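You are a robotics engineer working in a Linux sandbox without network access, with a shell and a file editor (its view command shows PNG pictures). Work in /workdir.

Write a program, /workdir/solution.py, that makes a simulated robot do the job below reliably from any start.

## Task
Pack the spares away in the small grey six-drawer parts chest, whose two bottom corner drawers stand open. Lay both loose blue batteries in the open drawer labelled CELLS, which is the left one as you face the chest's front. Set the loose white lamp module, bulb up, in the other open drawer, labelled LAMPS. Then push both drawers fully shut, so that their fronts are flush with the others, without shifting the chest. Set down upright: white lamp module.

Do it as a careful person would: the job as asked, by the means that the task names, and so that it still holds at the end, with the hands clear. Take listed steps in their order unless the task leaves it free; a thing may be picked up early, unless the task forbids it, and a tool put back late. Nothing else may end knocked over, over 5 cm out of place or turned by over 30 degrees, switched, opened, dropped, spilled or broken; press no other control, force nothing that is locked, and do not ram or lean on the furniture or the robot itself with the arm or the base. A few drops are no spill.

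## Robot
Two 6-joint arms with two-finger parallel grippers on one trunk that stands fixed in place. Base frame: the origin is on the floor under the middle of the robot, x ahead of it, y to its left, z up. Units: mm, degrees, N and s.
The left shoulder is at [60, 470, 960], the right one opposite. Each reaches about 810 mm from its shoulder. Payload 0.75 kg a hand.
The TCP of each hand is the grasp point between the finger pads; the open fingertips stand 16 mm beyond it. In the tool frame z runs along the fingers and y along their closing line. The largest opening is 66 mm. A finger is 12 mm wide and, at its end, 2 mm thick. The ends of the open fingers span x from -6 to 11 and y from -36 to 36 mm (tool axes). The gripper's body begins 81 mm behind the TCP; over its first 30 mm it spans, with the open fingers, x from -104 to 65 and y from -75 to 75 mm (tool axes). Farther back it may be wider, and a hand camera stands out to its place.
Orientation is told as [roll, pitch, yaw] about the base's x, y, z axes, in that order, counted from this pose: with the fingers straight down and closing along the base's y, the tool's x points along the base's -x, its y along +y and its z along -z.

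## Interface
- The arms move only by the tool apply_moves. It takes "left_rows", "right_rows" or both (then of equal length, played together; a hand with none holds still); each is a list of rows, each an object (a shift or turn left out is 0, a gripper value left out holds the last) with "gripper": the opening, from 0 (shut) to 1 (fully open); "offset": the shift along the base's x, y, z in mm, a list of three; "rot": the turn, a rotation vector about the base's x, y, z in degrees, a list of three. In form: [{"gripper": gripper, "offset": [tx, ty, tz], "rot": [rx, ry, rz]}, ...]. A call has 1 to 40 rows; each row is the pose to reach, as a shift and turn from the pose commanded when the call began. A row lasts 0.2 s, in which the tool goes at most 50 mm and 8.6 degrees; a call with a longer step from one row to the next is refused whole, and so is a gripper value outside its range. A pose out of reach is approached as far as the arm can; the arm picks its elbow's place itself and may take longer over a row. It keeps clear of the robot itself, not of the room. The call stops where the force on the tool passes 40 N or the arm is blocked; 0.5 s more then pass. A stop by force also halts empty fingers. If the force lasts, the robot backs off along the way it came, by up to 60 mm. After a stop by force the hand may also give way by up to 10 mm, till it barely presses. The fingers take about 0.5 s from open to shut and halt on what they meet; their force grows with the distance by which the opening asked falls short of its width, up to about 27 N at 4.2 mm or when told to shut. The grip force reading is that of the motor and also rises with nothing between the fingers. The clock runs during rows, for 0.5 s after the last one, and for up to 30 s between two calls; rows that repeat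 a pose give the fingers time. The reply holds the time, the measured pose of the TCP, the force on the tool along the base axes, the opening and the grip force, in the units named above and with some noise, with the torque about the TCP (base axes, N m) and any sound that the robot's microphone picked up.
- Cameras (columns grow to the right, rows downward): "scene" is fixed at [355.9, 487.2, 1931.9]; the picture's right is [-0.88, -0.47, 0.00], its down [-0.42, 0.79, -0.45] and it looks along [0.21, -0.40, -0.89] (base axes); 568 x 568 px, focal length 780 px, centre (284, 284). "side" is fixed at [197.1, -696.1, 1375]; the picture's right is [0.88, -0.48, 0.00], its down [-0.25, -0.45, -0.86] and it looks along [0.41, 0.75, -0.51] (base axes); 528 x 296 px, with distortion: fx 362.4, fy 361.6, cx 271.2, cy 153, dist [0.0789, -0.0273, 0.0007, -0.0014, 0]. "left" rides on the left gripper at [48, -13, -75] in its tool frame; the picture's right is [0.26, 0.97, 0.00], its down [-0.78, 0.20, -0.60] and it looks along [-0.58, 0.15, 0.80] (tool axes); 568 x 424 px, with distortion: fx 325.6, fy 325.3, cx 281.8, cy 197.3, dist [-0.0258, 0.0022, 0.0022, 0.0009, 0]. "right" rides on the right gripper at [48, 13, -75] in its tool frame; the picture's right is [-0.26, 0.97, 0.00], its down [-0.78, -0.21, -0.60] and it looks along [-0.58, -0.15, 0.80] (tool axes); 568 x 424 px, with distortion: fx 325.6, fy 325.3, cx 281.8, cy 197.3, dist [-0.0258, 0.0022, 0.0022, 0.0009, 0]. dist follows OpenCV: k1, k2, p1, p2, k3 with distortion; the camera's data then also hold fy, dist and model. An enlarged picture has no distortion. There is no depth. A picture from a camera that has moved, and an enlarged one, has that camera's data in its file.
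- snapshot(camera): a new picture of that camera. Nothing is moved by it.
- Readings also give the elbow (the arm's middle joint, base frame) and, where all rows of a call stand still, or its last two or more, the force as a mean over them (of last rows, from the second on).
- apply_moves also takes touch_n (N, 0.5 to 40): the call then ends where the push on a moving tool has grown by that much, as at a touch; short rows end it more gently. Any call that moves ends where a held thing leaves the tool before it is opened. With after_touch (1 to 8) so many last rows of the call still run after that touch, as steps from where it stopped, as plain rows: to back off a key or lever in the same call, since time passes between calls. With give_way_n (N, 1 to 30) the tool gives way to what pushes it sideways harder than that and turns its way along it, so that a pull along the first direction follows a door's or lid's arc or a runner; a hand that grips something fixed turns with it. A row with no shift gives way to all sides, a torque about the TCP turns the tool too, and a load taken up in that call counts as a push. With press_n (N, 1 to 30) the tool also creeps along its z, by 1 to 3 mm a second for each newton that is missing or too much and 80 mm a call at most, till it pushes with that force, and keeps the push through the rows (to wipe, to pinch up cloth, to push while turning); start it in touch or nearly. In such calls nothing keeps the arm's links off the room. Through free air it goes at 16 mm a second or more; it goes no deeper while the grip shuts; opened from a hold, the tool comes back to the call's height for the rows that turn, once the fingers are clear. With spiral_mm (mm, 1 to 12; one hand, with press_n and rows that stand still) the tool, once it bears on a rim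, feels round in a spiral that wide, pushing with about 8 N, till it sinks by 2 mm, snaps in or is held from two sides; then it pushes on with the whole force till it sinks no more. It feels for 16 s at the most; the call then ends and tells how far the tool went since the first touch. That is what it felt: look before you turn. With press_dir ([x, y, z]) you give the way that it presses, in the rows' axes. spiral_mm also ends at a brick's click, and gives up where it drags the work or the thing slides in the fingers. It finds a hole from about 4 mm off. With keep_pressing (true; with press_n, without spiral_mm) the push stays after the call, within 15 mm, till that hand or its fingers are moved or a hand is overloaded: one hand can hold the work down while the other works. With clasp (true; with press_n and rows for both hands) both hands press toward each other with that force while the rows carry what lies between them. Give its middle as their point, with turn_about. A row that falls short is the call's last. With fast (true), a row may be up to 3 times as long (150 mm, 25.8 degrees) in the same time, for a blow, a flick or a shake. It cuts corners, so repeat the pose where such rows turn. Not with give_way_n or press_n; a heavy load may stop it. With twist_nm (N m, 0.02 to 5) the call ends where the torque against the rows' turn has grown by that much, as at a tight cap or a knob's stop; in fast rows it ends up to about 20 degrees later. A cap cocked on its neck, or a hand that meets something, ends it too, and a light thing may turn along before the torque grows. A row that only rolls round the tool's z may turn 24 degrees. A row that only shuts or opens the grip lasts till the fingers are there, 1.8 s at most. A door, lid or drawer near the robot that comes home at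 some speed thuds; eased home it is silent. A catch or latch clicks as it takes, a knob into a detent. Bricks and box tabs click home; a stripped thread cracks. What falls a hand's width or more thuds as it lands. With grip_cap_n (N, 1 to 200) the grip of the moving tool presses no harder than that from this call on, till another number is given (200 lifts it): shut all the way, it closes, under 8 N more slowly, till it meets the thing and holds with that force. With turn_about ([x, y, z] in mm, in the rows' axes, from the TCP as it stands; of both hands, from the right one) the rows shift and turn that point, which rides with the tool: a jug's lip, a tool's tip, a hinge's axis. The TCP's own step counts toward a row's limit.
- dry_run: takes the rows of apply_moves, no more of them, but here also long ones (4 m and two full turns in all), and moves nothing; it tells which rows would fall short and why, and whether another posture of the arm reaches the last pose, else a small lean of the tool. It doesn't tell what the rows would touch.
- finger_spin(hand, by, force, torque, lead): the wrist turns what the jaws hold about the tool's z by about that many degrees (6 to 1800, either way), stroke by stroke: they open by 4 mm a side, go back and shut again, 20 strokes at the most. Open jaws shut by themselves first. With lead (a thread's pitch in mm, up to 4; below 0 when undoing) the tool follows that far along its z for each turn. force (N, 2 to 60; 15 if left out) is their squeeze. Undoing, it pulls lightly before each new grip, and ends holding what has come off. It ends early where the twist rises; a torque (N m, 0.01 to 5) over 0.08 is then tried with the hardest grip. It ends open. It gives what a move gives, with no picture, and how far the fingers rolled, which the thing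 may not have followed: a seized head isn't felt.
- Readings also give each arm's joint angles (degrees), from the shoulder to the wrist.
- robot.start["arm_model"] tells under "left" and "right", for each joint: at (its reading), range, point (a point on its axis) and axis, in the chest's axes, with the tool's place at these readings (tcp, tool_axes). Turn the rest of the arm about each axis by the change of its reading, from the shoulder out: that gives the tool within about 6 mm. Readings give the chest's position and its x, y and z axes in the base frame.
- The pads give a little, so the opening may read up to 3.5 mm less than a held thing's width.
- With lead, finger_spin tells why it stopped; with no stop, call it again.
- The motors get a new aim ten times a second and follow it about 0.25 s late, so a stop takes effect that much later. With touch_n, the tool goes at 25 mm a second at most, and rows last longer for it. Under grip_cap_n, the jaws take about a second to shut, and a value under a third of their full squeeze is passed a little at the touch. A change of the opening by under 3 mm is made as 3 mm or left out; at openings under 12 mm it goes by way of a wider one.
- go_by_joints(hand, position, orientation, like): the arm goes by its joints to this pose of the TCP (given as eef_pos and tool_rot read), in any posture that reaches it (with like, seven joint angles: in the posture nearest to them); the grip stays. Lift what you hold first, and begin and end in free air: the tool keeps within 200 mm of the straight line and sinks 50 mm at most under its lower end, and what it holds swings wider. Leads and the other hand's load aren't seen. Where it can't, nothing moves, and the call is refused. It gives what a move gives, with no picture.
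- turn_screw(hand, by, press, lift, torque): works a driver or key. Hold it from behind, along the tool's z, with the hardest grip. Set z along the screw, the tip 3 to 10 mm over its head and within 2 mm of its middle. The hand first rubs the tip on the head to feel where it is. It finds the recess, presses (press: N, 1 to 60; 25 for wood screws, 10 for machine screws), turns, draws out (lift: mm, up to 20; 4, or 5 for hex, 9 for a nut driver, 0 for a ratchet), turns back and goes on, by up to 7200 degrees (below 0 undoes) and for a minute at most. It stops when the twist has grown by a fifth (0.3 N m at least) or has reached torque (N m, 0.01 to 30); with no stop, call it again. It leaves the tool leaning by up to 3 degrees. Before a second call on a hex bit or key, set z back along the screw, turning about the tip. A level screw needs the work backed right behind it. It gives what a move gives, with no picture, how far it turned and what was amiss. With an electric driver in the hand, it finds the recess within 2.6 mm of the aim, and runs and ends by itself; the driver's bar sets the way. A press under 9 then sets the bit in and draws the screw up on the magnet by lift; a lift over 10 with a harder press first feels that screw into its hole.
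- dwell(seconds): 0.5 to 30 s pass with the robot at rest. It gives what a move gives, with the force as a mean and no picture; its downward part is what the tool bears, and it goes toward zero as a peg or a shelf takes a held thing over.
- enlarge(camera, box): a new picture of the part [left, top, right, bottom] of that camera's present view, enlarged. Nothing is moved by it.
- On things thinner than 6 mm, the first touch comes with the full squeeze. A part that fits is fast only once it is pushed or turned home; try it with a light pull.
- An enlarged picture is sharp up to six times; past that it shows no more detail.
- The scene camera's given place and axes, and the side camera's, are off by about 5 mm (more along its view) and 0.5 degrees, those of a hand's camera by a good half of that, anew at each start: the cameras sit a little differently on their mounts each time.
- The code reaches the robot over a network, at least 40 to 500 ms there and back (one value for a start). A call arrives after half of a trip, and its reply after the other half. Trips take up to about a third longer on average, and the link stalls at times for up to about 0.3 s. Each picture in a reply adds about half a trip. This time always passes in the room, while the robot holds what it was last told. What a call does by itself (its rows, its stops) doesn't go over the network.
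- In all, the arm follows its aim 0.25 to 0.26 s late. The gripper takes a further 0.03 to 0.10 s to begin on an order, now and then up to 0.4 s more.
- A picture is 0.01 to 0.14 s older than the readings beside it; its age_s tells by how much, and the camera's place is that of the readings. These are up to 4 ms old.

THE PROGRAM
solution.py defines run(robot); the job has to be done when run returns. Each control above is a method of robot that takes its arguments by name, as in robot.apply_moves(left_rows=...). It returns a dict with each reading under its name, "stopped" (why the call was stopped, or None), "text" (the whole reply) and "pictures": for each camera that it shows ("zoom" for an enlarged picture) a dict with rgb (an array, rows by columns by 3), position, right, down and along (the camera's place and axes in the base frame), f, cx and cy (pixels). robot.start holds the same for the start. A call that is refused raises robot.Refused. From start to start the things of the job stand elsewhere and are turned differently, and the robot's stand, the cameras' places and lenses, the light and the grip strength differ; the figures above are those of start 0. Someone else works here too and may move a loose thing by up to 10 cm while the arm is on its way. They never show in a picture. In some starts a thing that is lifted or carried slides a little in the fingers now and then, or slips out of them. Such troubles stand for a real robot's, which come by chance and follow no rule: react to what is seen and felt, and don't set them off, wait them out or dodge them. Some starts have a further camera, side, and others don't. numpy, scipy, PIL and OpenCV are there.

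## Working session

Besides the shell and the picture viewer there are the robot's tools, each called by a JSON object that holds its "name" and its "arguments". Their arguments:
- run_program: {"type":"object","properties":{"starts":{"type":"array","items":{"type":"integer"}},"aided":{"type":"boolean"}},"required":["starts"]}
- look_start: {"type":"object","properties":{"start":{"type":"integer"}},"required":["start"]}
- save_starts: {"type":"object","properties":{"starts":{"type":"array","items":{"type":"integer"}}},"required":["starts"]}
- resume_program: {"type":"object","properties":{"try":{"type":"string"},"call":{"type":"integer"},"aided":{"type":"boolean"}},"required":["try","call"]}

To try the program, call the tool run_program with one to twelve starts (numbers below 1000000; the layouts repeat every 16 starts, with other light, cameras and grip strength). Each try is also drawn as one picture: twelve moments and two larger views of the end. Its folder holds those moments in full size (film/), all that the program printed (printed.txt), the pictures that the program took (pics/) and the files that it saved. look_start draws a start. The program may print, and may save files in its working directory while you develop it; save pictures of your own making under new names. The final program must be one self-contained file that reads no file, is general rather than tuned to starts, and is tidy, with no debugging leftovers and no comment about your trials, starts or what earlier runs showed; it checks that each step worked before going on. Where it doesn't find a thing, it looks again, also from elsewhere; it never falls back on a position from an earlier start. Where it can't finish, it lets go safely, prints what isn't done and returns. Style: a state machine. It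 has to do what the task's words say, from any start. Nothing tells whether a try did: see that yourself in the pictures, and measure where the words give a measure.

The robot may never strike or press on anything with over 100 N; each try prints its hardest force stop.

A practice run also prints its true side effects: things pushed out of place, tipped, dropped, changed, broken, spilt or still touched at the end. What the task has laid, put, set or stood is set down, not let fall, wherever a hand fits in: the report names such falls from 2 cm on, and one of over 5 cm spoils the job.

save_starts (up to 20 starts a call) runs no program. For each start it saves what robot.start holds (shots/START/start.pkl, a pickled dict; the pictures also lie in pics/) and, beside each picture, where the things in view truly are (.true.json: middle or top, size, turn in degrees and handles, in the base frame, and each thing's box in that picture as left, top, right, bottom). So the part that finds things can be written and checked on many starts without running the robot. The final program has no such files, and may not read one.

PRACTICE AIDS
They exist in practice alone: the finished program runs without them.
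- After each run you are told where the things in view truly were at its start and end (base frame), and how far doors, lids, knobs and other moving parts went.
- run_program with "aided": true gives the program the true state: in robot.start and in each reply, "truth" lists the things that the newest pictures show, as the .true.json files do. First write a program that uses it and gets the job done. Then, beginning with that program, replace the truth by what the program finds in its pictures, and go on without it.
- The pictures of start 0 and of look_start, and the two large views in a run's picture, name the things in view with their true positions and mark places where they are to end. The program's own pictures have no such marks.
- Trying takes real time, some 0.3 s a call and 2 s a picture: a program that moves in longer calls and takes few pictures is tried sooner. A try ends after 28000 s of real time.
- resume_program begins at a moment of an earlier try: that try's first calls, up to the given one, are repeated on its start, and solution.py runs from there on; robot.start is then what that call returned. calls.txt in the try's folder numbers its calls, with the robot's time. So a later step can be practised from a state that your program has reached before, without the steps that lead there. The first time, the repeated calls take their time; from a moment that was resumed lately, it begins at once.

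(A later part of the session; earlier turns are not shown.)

```bash
cd /workdir; ls; wc -l src/*.py dev/rec.py; cat dev/build.sh; cat src/a_geometry.py
```

```text
__pycache__
dev
pics
runs
shots
solution.py
src
start0
  197 src/a_geometry.py
  140 src/b_models.py
  357 src/c_vision.py
  210 src/d_arm.py
  241 src/e_plan.py
  427 src/f_job.py
   66 dev/rec.py
 1638 total
#!/bin/bash
# usage: build.sh [extra files...]
cd /workdir; cat src/[a-f]*.py "$@" > solution.py; python3 -m py_compile solution.py && wc -l solution.py
"""Pack two batteries and a lamp module into the parts chest and shut its drawers.

All planning is done in the chest's frame: the origin lies on the table under the
middle of the chest's front, x points into the chest, y to the left, z up (mm, degrees).
The cameras find things by fitting edge models of them; the same fits calibrate each
hand's camera against its fingers and each arm against the chest.
"""
import copy
from collections import Counter, namedtuple
from enum import Enum, auto
from itertools import product

import cv2
import numpy as np
from scipy.optimize import differential_evolution, least_squares
from scipy.spatial.transform import Rotation

# ------------------------------------------------------------------ the things

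TABLE_HEIGHT = 800.0
CHEST_DEPTH, CHEST_HALF_WIDTH, CHEST_HEIGHT = 170.0, 164.0, 128.0
COLUMN_PITCH, ROW_PITCH = 108.0, 62.0
DRAWER_Y = {"CELLS": COLUMN_PITCH, "LAMPS": -COLUMN_PITCH}
DRAWER_HALF_WIDTH, DRAWER_WALL, DRAWER_LENGTH = 50.7, 2.2, 160.0
DRAWER_BOTTOM, DRAWER_FLOOR, DRAWER_RIM = 5.5, 8.0, 55.4
FRONT_TOP, FRONT_THICKNESS, FRONT_PROUD = 61.5, 3.0, 1.5
DRAWER_TRAVEL = 125.0
LABEL_HALF_WIDTH, LABEL_BOTTOM, LABEL_TOP = 35.1, 38.4, 54.5
KNOB_LENGTH, KNOB_Z, KNOB_RADIUS = 20.0, 22.7, 7.6

CELL_RADIUS, CELL_HALF_LENGTH, CELL_BLUE_END = 7.05, 24.3, 11.3
LAMP_HALF_LENGTH, LAMP_HALF_WIDTH, LAMP_PLATE_TOP = 39.0, 11.0, 7.0
SOCKET_RADIUS, SOCKET_BOTTOM, SOCKET_TOP = 5.9, 13.0, 19.0
BULB_RADIUS, BULB_Z = 6.3, 26.8

MAX_OPENING, FINGERTIP, TIP_HALF_WIDTH = 66.0, 16.0, 5.3
WRIST_LENGTH, ARM_LENGTH, EASY_REACH, FULL_REACH = 200.0, 606.0, 540.0, 588.0
CARRY_HEIGHT = 71.0

X_AXIS, Y_AXIS, Z_AXIS = np.eye(3)
FINGERS_DOWN = np.diag([-1.0, 1.0, -1.0])


# ------------------------------------------------------------------ geometry

def unit(v):
    v = np.asarray(v, float)
    return v / np.maximum(np.linalg.norm(v, axis=-1, keepdims=True), 1e-12)


def wrap(angle, period=360.0):
    return (angle + period / 2) % period - period / 2


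def turn(rotvec):
    return Rotation.from_rotvec(np.asarray(rotvec, float), degrees=True).as_matrix()


def turn_of(matrix):
    return Rotation.from_matrix(matrix).as_rotvec(degrees=True)


def frame(position=(0, 0, 0), axes=np.eye(3)):
    pose = np.eye(4)
    pose[:3, :3], pose[:3, 3] = axes, position
    return pose


def flat(x, y, z, yaw):
    """A level pose."""
    return frame((x, y, z), turn(yaw * Z_AXIS))


def yaw_of(pose):
    """The heading of a pose's x axis."""
    return np.degrees(np.arctan2(pose[1, 0], pose[0, 0]))


def inverse(pose):
    return frame(-pose[:3, :3].T @ pose[:3, 3], pose[:3, :3].T)


def carry(pose, points):
    return np.asarray(points, float) @ pose[:3, :3].T + pose[:3, 3]


def shifted(pose, shift):
    return frame(pose[:3, 3] + shift, pose[:3, :3])


def motion(step, pivot):
    """The rigid motion that turns by step[3:] about the pivot and shifts by step[:3]."""
    axes = turn(step[3:])
    return frame(pivot - axes @ pivot + step[:3], axes)


def difference(start, end):
    """Shift and rotation vector from one pose to another."""
    return np.r_[end[:3, 3] - start[:3, 3], turn_of(end[:3, :3] @ start[:3, :3].T)]


def tool_axes(yaw, lean, roll=0.0):
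    """Fingers leaning from straight down toward the heading yaw, then rolled about it."""
    angles = np.stack(np.broadcast_arrays(yaw, roll, -lean), -1)
    return Rotation.from_euler("ZXY", angles, degrees=True).as_matrix() @ FINGERS_DOWN


def tool_pose(x, y, z, yaw, lean, roll=0.0):
    return frame((x, y, z), tool_axes(yaw, lean, roll))


def coordinates(pose):
    """A tool pose as x, y, z, yaw, lean and roll."""
    yaw, roll, pitch = Rotation.from_matrix(pose[:3, :3] @ FINGERS_DOWN).as_euler("ZXY", degrees=True)
    return np.r_[pose[:3, 3], yaw, -pitch, roll]


def between(start, end, longest, widest):
    """Evenly spaced tool poses after start, up to and including end."""
    a, b = coordinates(start), coordinates(end)
    count = int(max(1, np.ceil(np.linalg.norm((b - a)[:3]) / longest),
                    np.ceil(np.abs(b - a)[3:].sum() / widest)))
    return [tool_pose(*p) for p in np.linspace(a, b, count + 1)[1:]]


def box(x, y, z):
    return np.sort(np.array([x, y, z], float)).T


def box_surface(bounds, spacing):
    """A grid of points on a box's faces."""
    grid = np.array(list(product(*(np.linspace(low, high, int(np.ceil((high - low) / spacing)) + 1)
                                   for low, high in bounds.T))))
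    return grid[((grid == bounds[0]) | (grid == bounds[1])).any(1)]


def clearance(clouds, boxes):
    """How far each cloud of points keeps from the boxes; below zero where it enters one."""
    clouds = np.ascontiguousarray(np.moveaxis(clouds, -1, 0), np.float32)
    least = np.full(clouds.shape[1:-1], 99.0)
    for low, high in np.asarray(boxes, np.float32):
        out = [np.maximum(low[k] - clouds[k], clouds[k] - high[k]) for k in range(3)]
        gap = np.sqrt(sum(np.maximum(part, 0) ** 2 for part in out))
        least = np.minimum(least, (gap + np.minimum(np.maximum.reduce(out), 0)).min(-1))
    return least


def hidden(points, eye, boxes):
    """Which points are hidden from the eye by a box."""
    sight = eye - points
    sight[np.abs(sight) < 1e-9] = 1e-9
    result = np.zeros(len(points), bool)
    for low, high in boxes:
        a, b = (low + 0.15 - points) / sight, (high - 0.15 - points) / sight
        enter, leave = np.minimum(a, b).max(1), np.maximum(a, b).min(1)
        result |= (leave > np.maximum(enter, 0)) & (enter < 1)
    return result


def knob_box(face, y, z):
    return box((face - KNOB_LENGTH, face), (y - KNOB_RADIUS, y + KNOB_RADIUS),
               (z + KNOB_Z - KNOB_RADIUS, z + KNOB_Z + KNOB_RADIUS))


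def drawer_boxes(name, out):
    y, face = DRAWER_Y[name], -out - FRONT_PROUD
    across = (y - DRAWER_HALF_WIDTH, y + DRAWER_HALF_WIDTH)
    along = (face, face + DRAWER_LENGTH)
    walls = [box(along, (edge, edge + side * DRAWER_WALL), (DRAWER_BOTTOM, DRAWER_RIM))
             for edge, side in zip(across, (1, -1))]
    return walls + [box((face, face + FRONT_THICKNESS), across, (DRAWER_BOTTOM, FRONT_TOP)),
                    knob_box(face, y, 0)]


def chest_boxes(drawers):
    """The chest as boxes; drawers tells how far each corner drawer stands out."""
    depth, half = (0, CHEST_DEPTH), CHEST_HALF_WIDTH
    boxes = [box(depth, (-half, half), (ROW_PITCH, CHEST_HEIGHT)),
             box(depth, (-56, 56), (0, ROW_PITCH)),
             box((CHEST_DEPTH - 4, CHEST_DEPTH), (-half, half), (0, ROW_PITCH)),
             knob_box(-FRONT_PROUD, 0, 0)]
    boxes += [box(depth, (s * half, s * (half - 4)), (0, ROW_PITCH)) for s in (-1, 1)]
    boxes += [knob_box(-FRONT_PROUD, k * COLUMN_PITCH, ROW_PITCH) for k in (-1, 0, 1)]
    for name, out in drawers.items():
        boxes += drawer_boxes(name, out)
    return boxes


def finger_corners(side, opening):
    """Cross-sections of one finger in the tool frame, from the tip backward."""
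    sections = [(FINGERTIP, TIP_HALF_WIDTH, 0, 2), (-33, 23, 4.5, 26), (-52, 29, 6, 28),
                (-64, 20, 6, 29), (-78, 20, 6, 29)]
    return np.array([[(sx * half, side * (opening / 2 + y), z)
                      for sx, y in ((-1, inner), (1, inner), (1, outer), (-1, outer))]
                     for z, half, inner, outer in sections])
```

```bash
cd /workdir; cat src/b_models.py src/c_vision.py
```

```text
# ------------------------------------------------------------------ edge models

class Edges:
    """Points on a thing's edges, each with its direction and, if known, its lighter side."""

    def __init__(self, spacing):
        self.spacing = spacing
        self.rows = np.zeros((0, 3, 3))

    def add(self, points, tangents, light):
        rows = np.stack(np.broadcast_arrays(points, unit(tangents), np.asarray(light, float)), 1)
        self.rows = np.concatenate([self.rows, rows])

    def line(self, a, b, light=(0, 0, 0), density=1.0):
        a, b = np.array(a, float), np.array(b, float)
        count = max(2, round(density * np.linalg.norm(b - a) / self.spacing))
        self.add(a + np.outer((np.arange(count) + 0.5) / count, b - a), b - a, light)

    def arc(self, centre, u, v, radius, span=(0, 360), lighter=0):
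        """A circle's arc from u toward v; lighter is 1 outside, -1 inside, 0 unknown."""
        count = max(4, round(np.radians(span[1] - span[0]) * radius / self.spacing))
        angle = np.radians(span[0] + (np.arange(count) + 0.5) / count * (span[1] - span[0]))
        cos, sin = np.cos(angle)[:, None], np.sin(angle)[:, None]
        outward = cos * u + sin * v
        self.add(centre + radius * outward, cos * v - sin * u, lighter * outward)

    def panel(self, x, y, half_width, bottom, top, lighter=0):
        """A rectangle parallel to the chest's front; lighter is 1 if its inside is."""
        for s, z in ((1, bottom), (-1, top)):
            self.line((x, y - half_width, z), (x, y + half_width, z), s * lighter * Z_AXIS)
            side = y - s * half_width
            self.line((x, side, bottom), (x, side, top), s * lighter * Y_AXIS)

    def seen_from(self, eye, boxes):
        return self.rows[~hidden(self.rows[:, 0], eye, boxes)]


def add_drawer(edges, y, z, out):
    face, half = -out - FRONT_PROUD, DRAWER_HALF_WIDTH
    edges.panel(face, y, half, z + DRAWER_BOTTOM, z + FRONT_TOP, lighter=int(out < 2))
    edges.panel(face, y, LABEL_HALF_WIDTH, z + LABEL_BOTTOM, z + LABEL_TOP)
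    if out >= 2:
        back = face + FRONT_THICKNESS
        edges.line((back, y - half, FRONT_TOP), (back, y + half, FRONT_TOP), -X_AXIS)
    if out >= 15:
        for s in (-1, 1):
            for wall, light in ((half, -s), (half - DRAWER_WALL, s)):
                edges.line((face + 5, y + s * wall, DRAWER_RIM), (-3, y + s * wall, DRAWER_RIM),
                           light * Y_AXIS)


def chest_model(drawers, blockers=None):
    """The carcass, the four shut drawers and those corner drawers that are named."""
    edges = Edges(5.0)
    half, top = CHEST_HALF_WIDTH, CHEST_HEIGHT
    for x in (0, CHEST_DEPTH):
        edges.line((x, -half, top), (x, half, top))
    for y in (-half, half):
        edges.line((0, y, top), (CHEST_DEPTH, y, top))
        for x in (0, CHEST_DEPTH):
            edges.line((x, y, 0), (x, y, top))
    add_drawer(edges, 0, 0, 0)
    for k in (-1, 0, 1):
        add_drawer(edges, k * COLUMN_PITCH, ROW_PITCH, 0)
    for name, out in drawers.items():
        add_drawer(edges, DRAWER_Y[name], 0, out)
    boxes = chest_boxes(blockers or drawers)
    return lambda eye: edges.seen_from(eye, boxes)


def drawer_model(name, out):
    edges = Edges(3.0)
    add_drawer(edges, DRAWER_Y[name], 0, out)
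    boxes = chest_boxes({name: out})
    return lambda eye: edges.seen_from(eye, boxes)


def cylinder_model(start, end, known_light):
    """The outline of a stretch of a battery, which lies along x with its grey end at +x."""
    def model(eye):
        edges = Edges(1.0)
        up = unit(eye * (0, 1, 1))
        side = np.cross(X_AXIS, up)
        limb = np.degrees(np.arccos(min(0.5, CELL_RADIUS / np.hypot(eye[1], eye[2]))))
        for angle in np.radians((-limb, limb)):
            rim = CELL_RADIUS * (np.cos(angle) * up + np.sin(angle) * side)
            edges.line(rim + start * X_AXIS, rim + end * X_AXIS, -rim * known_light, density=0.7)
        for x, inward in ((start, 1), (end, -1)):
            first = len(edges.rows)
            edges.arc(x * X_AXIS, up, side, CELL_RADIUS, (-0.85 * limb, 0.85 * limb))
            edges.rows[first:, 2] = inward * known_light * X_AXIS
        return edges.rows
    return model


sleeve_model = cylinder_model(-CELL_HALF_LENGTH, CELL_BLUE_END, True)
cap_model = cylinder_model(CELL_BLUE_END, CELL_HALF_LENGTH, False)


def lamp_outline(z):
    a, b = LAMP_HALF_LENGTH, LAMP_HALF_WIDTH
    half = [(a, -4.9), (a, 4.9), (a - 6.1, b), (6.1 - a, b)]
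    return np.array([(x, y, z) for x, y in half] + [(-x, -y, z) for x, y in half])


def lamp_model(eye):
    """The lamp module about the middle of its underside."""
    edges = Edges(1.5)
    corners = lamp_outline(LAMP_PLATE_TOP)
    for a, b in zip(corners, np.roll(corners, -1, 0)):
        edges.line(a, b, density=0.6 if np.linalg.norm(b - a) > 20 else 1.2)
    for s in (-1, 1):
        for x, light in ((21.3, -1), (21.8, 1)):
            edges.line((s * x, -7.5, 7.4), (s * x, 7.5, 7.4), s * light * X_AXIS, density=0.7)
        edges.arc(np.array([s * 28.2, 0, 7.45]), X_AXIS, Y_AXIS, 4.4)
    core = box((-5.5, 5.5), (-5.5, 5.5), (0, BULB_Z + 5))
    edges.rows = edges.seen_from(eye, [core])
    sight = unit(eye - BULB_Z * Z_AXIS)
    side = unit(np.cross(Z_AXIS, sight + 1e-6 * X_AXIS))
    steep = sight[2] > 0.85
    edges.arc(BULB_Z * Z_AXIS, np.cross(sight, side), side, BULB_RADIUS,
              (0, 360) if steep else (-110, 110))
    if not steep:
        for rim in (SOCKET_RADIUS * side, -SOCKET_RADIUS * side):
            edges.line(rim + SOCKET_BOTTOM * Z_AXIS, rim + SOCKET_TOP * Z_AXIS)
    return edges.rows


def fingers_model(opening):
    """The outlines of the fingers' ends as their own camera sees them, in the tool frame."""
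    edges = Edges(0.8)
    for side in (-1, 1):
        tip, mirror = np.array([0, side * opening / 2, FINGERTIP]), np.array([1, side, 1])
        for a, b, light, density in (((-5.1, 0, 0), (5.1, 0, 0), Z_AXIS, 2),
                                     ((-5.1, 0, 0), (-16, 3, -30), -X_AXIS, 1),
                                     ((5.1, 1.25, 0), (6.4, 5.7, -8), Y_AXIS, 1)):
            edges.line(tip + mirror * a, tip + mirror * b, mirror * light, density)
    return lambda eye: edges.rows


# ------------------------------------------------------------------ vision

Fit = namedtuple("Fit", "pose support count information")


class View:
    """A picture and the pose of its camera."""

    def __init__(self, picture):
        axes = np.array([picture[k] for k in ("right", "down", "along")], float).T
        self.pose = frame(picture["position"], Rotation.from_matrix(axes).as_matrix())
        self.focal = np.array([picture["f"], picture.get("fy", picture["f"])], float)
        self.centre = np.array([picture["cx"], picture["cy"]], float) - 0.5
        self.lens = np.array(picture.get("dist", np.zeros(5)), float)
        rgb = np.asarray(picture["rgb"], np.float32)
        self.size = np.array(rgb.shape[1::-1])
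        self.image = np.log(cv2.GaussianBlur(rgb, (0, 0), 0.7) + 20)
        self.blueness = cv2.GaussianBlur(rgb[..., 2] - rgb[..., 0], (0, 0), 0.7) / 200
        self.usable = np.zeros(rgb.shape[:2], np.uint8)
        self.usable[3:-3, 3:-3] = 1

    @property
    def eye(self):
        return self.pose[:3, 3]

    def in_blue(self):
        """The same view, in which only blue is light."""
        other = copy.copy(self)
        other.image = np.dstack([self.blueness] * 3)
        return other

    def box_round(self, point, radius):
        """The part of the picture, in the picture's own shape, that shows a ball."""
        half = np.clip(radius * self.scale(point) / self.size[1], 1 / 12, 1 / 2) * self.size
        middle = np.clip(self.project(point), half, self.size - half)
        return [int(v) for v in np.r_[middle - half, middle + half]]

    def local(self, points):
        return (np.asarray(points, float) - self.eye) @ self.pose[:3, :3]

    def distort(self, xy):
        k1, k2, p1, p2, k3 = self.lens
        x, y = xy[..., 0], xy[..., 1]
        r = np.minimum(x * x + y * y, 3.0)
        gain = 1 + r * (k1 + r * (k2 + r * k3))
        return np.stack([x * gain + 2 * p1 * x * y + p2 * (r + 2 * x * x),
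                         y * gain + p1 * (r + 2 * y * y) + 2 * p2 * x * y], -1)

    def project(self, points):
        p = self.local(points)
        return self.distort(p[..., :2] / np.maximum(p[..., 2:], 1.0)) * self.focal + self.centre

    def on_level(self, pixels, z):
        """Where the pixels' rays meet the height z."""
        seen = (np.asarray(pixels, float) - self.centre) / self.focal
        xy = seen.copy()
        for _ in range(5):
            xy += seen - self.distort(xy)
        rays = np.concatenate([xy, np.ones_like(xy[..., :1])], -1) @ self.pose[:3, :3].T
        return self.eye + rays * (z - self.eye[2]) / np.minimum(rays[..., 2:], -1e-3)

    def shows(self, pixels):
        cell = np.clip(np.rint(pixels), 0, self.size - 1).astype(int)
        return self.usable[cell[..., 1], cell[..., 0]] > 0

    def scale(self, point):
        """Pixels per millimetre at a point."""
        return self.focal[0] / max(self.local(point)[2], 20.0)

    def block(self, points):
        """Leave out what lies behind the hull of these points."""
        points = points[self.local(points)[:, 2] > 5]
        hull = cv2.convexHull(np.clip(self.project(points), -9000, 9000).astype(np.int32))
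        cv2.fillConvexPoly(self.usable, hull, 0)
        cv2.polylines(self.usable, [hull], True, 0, 9)

    def edge_offsets(self, pixels, normals, polarity, reach):
        """Offset along each normal to the likeliest edge within reach, and its weight."""
        pitch = max(0.5, reach / 16)
        steps = np.arange(-np.ceil(reach / pitch) - 3, np.ceil(reach / pitch) + 4) * pitch
        line = pixels[:, None] + steps[:, None] * normals[:, None]
        along = (normals[:, ::-1] * (1, -1))[:, None]
        profile = sum(cv2.remap(self.image, (line + k * along).astype(np.float32), None,
                                cv2.INTER_LINEAR, borderMode=cv2.BORDER_REPLICATE)
                      for k in (-1.6, 0, 1.6)) / 3
        slope = profile[:, 2:] - profile[:, :-2]
        slope = np.where(polarity[:, None] == 0, np.sqrt((slope ** 2).mean(2)),
                         slope.mean(2) * polarity[:, None])
        before, here, after = slope[:, :-2], slope[:, 1:-1], slope[:, 2:]
        steps = steps[2:-2]
        merit = np.where((here >= before) & (here > after) & (here > 0.012),
                         here / (np.abs(here) + 0.04) * np.exp(-(steps / reach) ** 2), 0)
        pick = np.arange(len(pixels)), merit.argmax(1)
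        a, b, c = before[pick], here[pick], after[pick]
        offsets = steps[pick[1]] + 0.5 * pitch * (a - c) / np.minimum(a - 2 * b + c, -1e-6)
        found = merit[pick] > 0
        return np.where(found, offsets, 0), np.where(found, b ** 2 / (b ** 2 + 0.02 ** 2), 0)


def project_edges(view, model, pose, blockers=()):
    """The model's edge points that the view shows, with pixels, normals and polarity."""
    rows = model(carry(inverse(pose), view.eye))
    points = carry(pose, rows[:, 0])
    pixels = view.project(points)
    tangent, light = (view.project(points + 0.1 * rows[:, k] @ pose[:3, :3].T) - pixels
                      for k in (1, 2))
    normals = unit(tangent)[:, ::-1] * (1, -1)
    polarity = np.sign(np.round((light * normals).sum(1), 6))
    keep = view.shows(pixels) & (view.local(points)[:, 2] > 15) & ~hidden(points, view.eye, blockers)
    return points[keep], pixels[keep], normals[keep], polarity[keep]


def edge_support(view, model, pose, blockers=()):
    """The share of the model's visible edge points that lie on edges, and their number."""
    points, pixels, normals, polarity = project_edges(view, model, pose, blockers)
    if len(points) < 10:
        return 0.0, 0
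    slack = np.clip(0.45 * view.scale(points.mean(0)), 0.9, 3.0)
    offsets, weights = view.edge_offsets(pixels, normals, polarity, 2 * slack)
    return float((weights * np.exp(-(offsets / slack) ** 4)).mean()), len(points)


def fit_edges(view, model, guess, spread, reach, pivot=None, blockers=()):
    """Move the model from its guessed pose onto the picture's edges.

    spread is the guess's uncertainty in shift and turn (about the pivot), reach how many
    pixels away the edges may lie at first.
    """
    pivot = guess[:3, 3] if pivot is None else pivot
    prior = np.diag(np.asarray(spread, float) ** -2.0)
    step, information = np.zeros(6), np.zeros((6, 6))
    for radius in np.geomspace(max(reach, 2.5), 2.0, 7):
        placed = motion(step, pivot)
        points, pixels, normals, polarity = project_edges(view, model, placed @ guess, blockers)
        if len(points) < 10:
            return Fit(guess, 0.0, 0, np.zeros((6, 6)))
        offsets, weights = view.edge_offsets(pixels, normals, polarity, radius)
        targets = pixels + offsets[:, None] * normals
        points = carry(inverse(placed), points)
        noise = radius / 3
        for _ in range(3):
            moved = carry(motion(step, pivot), points)
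            error = ((targets - view.project(moved)) * normals).sum(1)
            p = view.local(moved)
            inward = -(normals * p[:, :2]).sum(1) / p[:, 2]
            pull = (np.c_[normals, inward] * view.focal[0] / p[:, 2:]) @ view.pose[:3, :3].T
            slope = np.c_[pull, np.radians(np.cross(moved - pivot - step[:3], pull))]
            trust = weights / (1 + (error / noise) ** 2) / noise ** 2 * min(1, 40 / len(points))
            information = slope.T @ (trust[:, None] * slope)
            step += np.linalg.solve(information + prior, slope.T @ (trust * error) - prior @ step)
    pose = motion(step, pivot) @ guess
    return Fit(pose, *edge_support(view, model, pose, blockers), information)


def edge_field(image, blur):
    """Edge strength from 0 to 1 with twice the edge's angle, as two channels."""
    gx, gy = (cv2.Sobel(image, cv2.CV_32F, *d, scale=1 / 8) for d in ((1, 0), (0, 1)))
    xx, yy, xy = (gx * gx).mean(2), (gy * gy).mean(2), (gx * gy).mean(2)
    doubled = np.dstack([xx - yy, 2 * xy]) / (xx + yy + 0.025 ** 2)[..., None]
    return cv2.GaussianBlur(doubled, (0, 0), blur)


def doubled_angle(normals):
    return np.stack([normals[:, 0] ** 2 - normals[:, 1] ** 2, 2 * normals[:, 0] * normals[:, 1]], 1)


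def peaks(scores, count, apart):
    """Indices of the highest scores, no two of them near each other in the last two axes."""
    scores, found = scores.copy(), []
    for _ in range(count):
        index = np.unravel_index(scores.argmax(), scores.shape)
        found.append(index)
        scores[(...,) + tuple(slice(max(0, i - apart), i + apart + 1) for i in index[-2:])] = -np.inf
    return found


def sweep(view, model, area, level, yaws, cell, count, blockers=()):
    """The level poses within the area (x0, x1, y0, y1) where the model matches best."""
    rows = model(np.array([0, 0, 1e4]))
    rows = rows[np.abs(rows[:, 1, 2]) < 0.1]
    heights = np.round(rows[:, 0, 2])
    rim = int(np.linalg.norm(rows[:, 0, :2], axis=1).max() / cell) + 2
    xs, ys = (np.arange(a - rim * cell, b + rim * cell, cell) for a, b in (area[:2], area[2:]))
    ground = np.dstack([*np.meshgrid(xs, ys), np.zeros((len(ys), len(xs)))])
    fineness = cell * view.scale(ground.mean((0, 1)) + level * Z_AXIS)
    image = cv2.GaussianBlur(view.image, (0, 0), max(0.1, 0.4 * (fineness - 1)))
    scores = np.zeros((len(yaws), len(ys), len(xs)), np.float32)
    for height in np.unique(heights):
        layer = rows[heights == height]
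        if len(layer) < 0.05 * len(rows):
            continue
        points = ground + (level + height) * Z_AXIS
        pixels = view.project(points)
        free = ~hidden(points[::4, ::4].reshape(-1, 3), view.eye, blockers)
        free = np.kron(free.reshape(points[::4, ::4].shape[:2]), np.ones((4, 4), bool))
        usable = view.shows(pixels) & free[:len(ys), :len(xs)]
        plan = cv2.remap(image, pixels.astype(np.float32), None, cv2.INTER_LINEAR,
                         borderMode=cv2.BORDER_REPLICATE)
        strength = edge_field(plan, 0.9) * usable[..., None]
        for k, yaw in enumerate(yaws):
            axes = turn(yaw * Z_AXIS)
            spots = np.rint((layer[:, 0] @ axes.T)[:, :2] / cell).astype(int) + rim
            kernel = np.zeros((2 * rim + 1, 2 * rim + 1, 2), np.float32)
            np.add.at(kernel, (spots[:, 1], spots[:, 0]), -doubled_angle(layer[:, 1] @ axes.T))
            for c in (0, 1):
                scores[k] += cv2.filter2D(strength[..., c], -1, kernel[..., c])
    return [flat(xs[i + rim], ys[j + rim], level, yaws[k])
            for k, j, i in peaks(scores[:, rim:-rim, rim:-rim], count, 8)]


def swings(view, model, span, count):
    """Turns of the model about the camera, up to span degrees, at which it matches best."""
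    points, _, normals, _ = project_edges(view, model, np.eye(4))
    if len(points) < 10:
        return []
    strength = edge_field(view.image, 2.5) * view.usable[..., None]
    pans, rolls = np.arange(-span, span + 0.1, 0.6), np.arange(-span, span + 0.1, 1.5)
    turns = np.stack(np.meshgrid(rolls, pans, pans, indexing="ij")[::-1], -1) @ view.pose[:3, :3].T
    skip = max(1, len(points) // 250)
    rays, wanted = points[::skip] - view.eye, doubled_angle(normals[::skip])
    scores = []
    for sheet in turns:
        pixels = view.project(rays @ turn(sheet.reshape(-1, 3)).transpose(0, 2, 1) + view.eye)
        seen = cv2.remap(strength, pixels.astype(np.float32), None, cv2.INTER_LINEAR)
        scores.append((seen * wanted).sum((1, 2)).reshape(sheet.shape[:2]))
    return [motion(np.r_[0, 0, 0, turns[index]], view.eye)
            for index in peaks(np.array(scores), count, 1)]


def blue_spots(view, level, blockers=()):
    """Rough level poses of the blue patches in a view, and of the halves of large ones."""
    blueness = view.image[..., 2] - view.image[..., 0]
    blueness -= np.median(blueness)
    mask = ((blueness > 0.4) & (view.usable > 0)).astype(np.uint8)
    size = int(np.clip(4 * view.scale(view.on_level(view.size / 2, level)), 3, 15))
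    joined = cv2.morphologyEx(mask, cv2.MORPH_CLOSE, np.ones((size, size), np.uint8))
    count, labels = cv2.connectedComponents(joined)
    poses = []
    for label in range(1, count):
        rows, columns = np.nonzero(labels == label)
        if len(rows) < 12 or blueness[rows, columns].max() < 0.6:
            continue
        points = view.on_level(np.c_[columns, rows], level)
        axes = np.linalg.eigh(np.cov(points[:, :2].T))[1]
        spread = (points - points.mean(0))[:, :2] @ axes
        width, length = np.sqrt(12) * spread.std(0)
        if width < 3.5 or not 10 < length < 110:
            continue
        parts = [points]
        for k in np.nonzero([width > 21, length > 50 or width > 21])[0]:
            parts += [points[spread[:, k] > 0], points[spread[:, k] <= 0]]
        for part in parts:
            x, y = np.linalg.eigh(np.cov(part[:, :2].T))[1][:, 1]
            poses.append(flat(*part.mean(0), np.degrees(np.arctan2(y, x))))
    return [pose for pose in poses if not hidden(pose[None, :3, 3], view.eye, blockers)[0]]


def best(fits):
    return max(fits, key=lambda fit: fit.support, default=Fit(np.eye(4), 0.0, 0, np.zeros((6, 6))))


def find_chest(view):
    """The chest's pose in a view from a fixed camera, in that view's frame."""
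    model = chest_model({name: DRAWER_TRAVEL - 5 for name in DRAWER_Y})
    guesses = sweep(view, model, (450, 850, -300, 300), TABLE_HEIGHT, np.arange(-30, 31, 2.0), 2.5, 4)
    spread = (20, 20, 20, 0.5, 0.5, 3)
    rough = best(fit_edges(view, model, guess, spread, reach) for guess in guesses for reach in (3, 7))
    return fit_edges(view, model, rough.pose, spread, 2.5)


def find_drawer(view, name, outs):
    """How far a corner drawer stands out, from among about these amounts, and the support."""
    def merit(out):
        support, count = edge_support(view, drawer_model(name, out), np.eye(4))
        return support * min(1, count / 40)
    out = max(outs, key=merit)
    fit = fit_edges(view, drawer_model(name, out), np.eye(4), (3, 0.2, 0.2, 0.02, 0.02, 0.02), 3,
                    pivot=np.array([-out, DRAWER_Y[name], KNOB_Z]))
    return out - fit.pose[0, 3], fit.support * min(1, fit.count / 40)


def find_cells(view, area, level, blockers):
    """Fits of the batteries that lie on this level within the area."""
    fits, blue = [], view.in_blue()
    middle = (CELL_BLUE_END - CELL_HALF_LENGTH) / 2
    for spot in blue_spots(view, level + CELL_RADIUS, blockers):
        if not within(spot, area, 15):
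            continue
        scale = view.scale(spot[:3, 3])
        fit = best(fit_edges(blue, sleeve_model, spot @ flat(0, 0, 0, yaw) @ frame(-middle * X_AXIS),
                             (8, 8, 3, 1.5, 1.5, 15), 5 * scale, spot[:3, 3], blockers)
                   for yaw in (0, -20, 20))
        fit = fit_edges(blue, sleeve_model, fit.pose, (3, 3, 2, 1, 1, 5), scale, blockers=blockers)
        pose = max((fit.pose, fit.pose @ flat(2 * middle, 0, 0, 180)),
                   key=lambda end: edge_support(view, cap_model, end, blockers)[0])
        fits.append(fit._replace(pose=pose, support=fit.support * min(1, fit.count / 55)))
    return distinct(fits)


def find_lamps(view, area, level, blockers, count=4):
    """Fits of what looks most like the lamp module, upright on this level within the area."""
    fits = []
    for guess in sweep(view, lamp_model, area, level, np.arange(0, 180, 6.0), 1.5, count, blockers):
        scale = view.scale(guess[:3, 3])
        fit = best(fit_edges(view, lamp_model, guess, (4, 4, 3, 1.5, 1.5, 5), reach * scale,
                             blockers=blockers) for reach in (1.5, 4))
        fit = fit_edges(view, lamp_model, fit.pose, (3, 3, 2, 1, 1, 3), scale, blockers=blockers)
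        fits.append(fit._replace(support=fit.support * min(1, fit.count / 110)))
    return distinct(fits)


def find_held_cell(view, guess):
    """The fit of a battery between the fingers, from a view in the tool frame."""
    blue, scale = view.in_blue(), view.scale(guess[:3, 3])
    middle = (CELL_BLUE_END - CELL_HALF_LENGTH) / 2
    pivot, spread = 12 * Z_AXIS, (6, 2, 3, 6, 12, 6)
    fit = best(fit_edges(blue, sleeve_model, motion(np.array([0, 0, 0, 0, dip, 0]), pivot) @ guess @ end,
                         spread, reach * scale, pivot)
               for dip, reach, end in product((0, -20, 20), (3, 7), (np.eye(4), flat(0, 0, 0, 180))))
    fit = fit_edges(blue, sleeve_model, fit.pose, spread, scale, pivot)
    return fit._replace(pose=max((fit.pose, fit.pose @ flat(2 * middle, 0, 0, 180)),
                                 key=lambda end: edge_support(view, cap_model, end)[0]))


def find_held_lamp(view, guess):
    """The fit of the lamp module between the fingers, from a view in the tool frame."""
    scale, pivot, spread = view.scale(guess[:3, 3]), 12 * Z_AXIS, (4, 2, 4, 5, 10, 10)
    fit = best(fit_edges(view, lamp_model, motion(np.array([0, 0, 0, 0, dip, spin]), pivot) @ guess,
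                         spread, reach * scale, pivot)
               for dip, spin, reach in product((0, -15, 15), (0, -15, 15), (2, 5)))
    return fit_edges(view, lamp_model, fit.pose, spread, scale, pivot)


def within(pose, area, margin=0.0):
    x, y = pose[:2, 3]
    return area[0] - margin <= x <= area[1] + margin and area[2] - margin <= y <= area[3] + margin


def area_round(pose, radius):
    x, y = pose[:2, 3]
    return x - radius, x + radius, y - radius, y + radius


def apart(a, b):
    return np.linalg.norm(a[:2, 3] - b[:2, 3])


def distinct(fits):
    """The fits by falling support, without those that overlap a better one."""
    kept, core = [], np.outer(np.arange(-18, 19, 3), X_AXIS)
    for fit in sorted(fits, key=lambda fit: -fit.support):
        if all(np.linalg.norm(carry(fit.pose, core)[:, None, :2] - carry(other.pose, core)[:, :2],
                              axis=2).min() > 10 for other in kept):
            kept.append(fit)
    return kept
```

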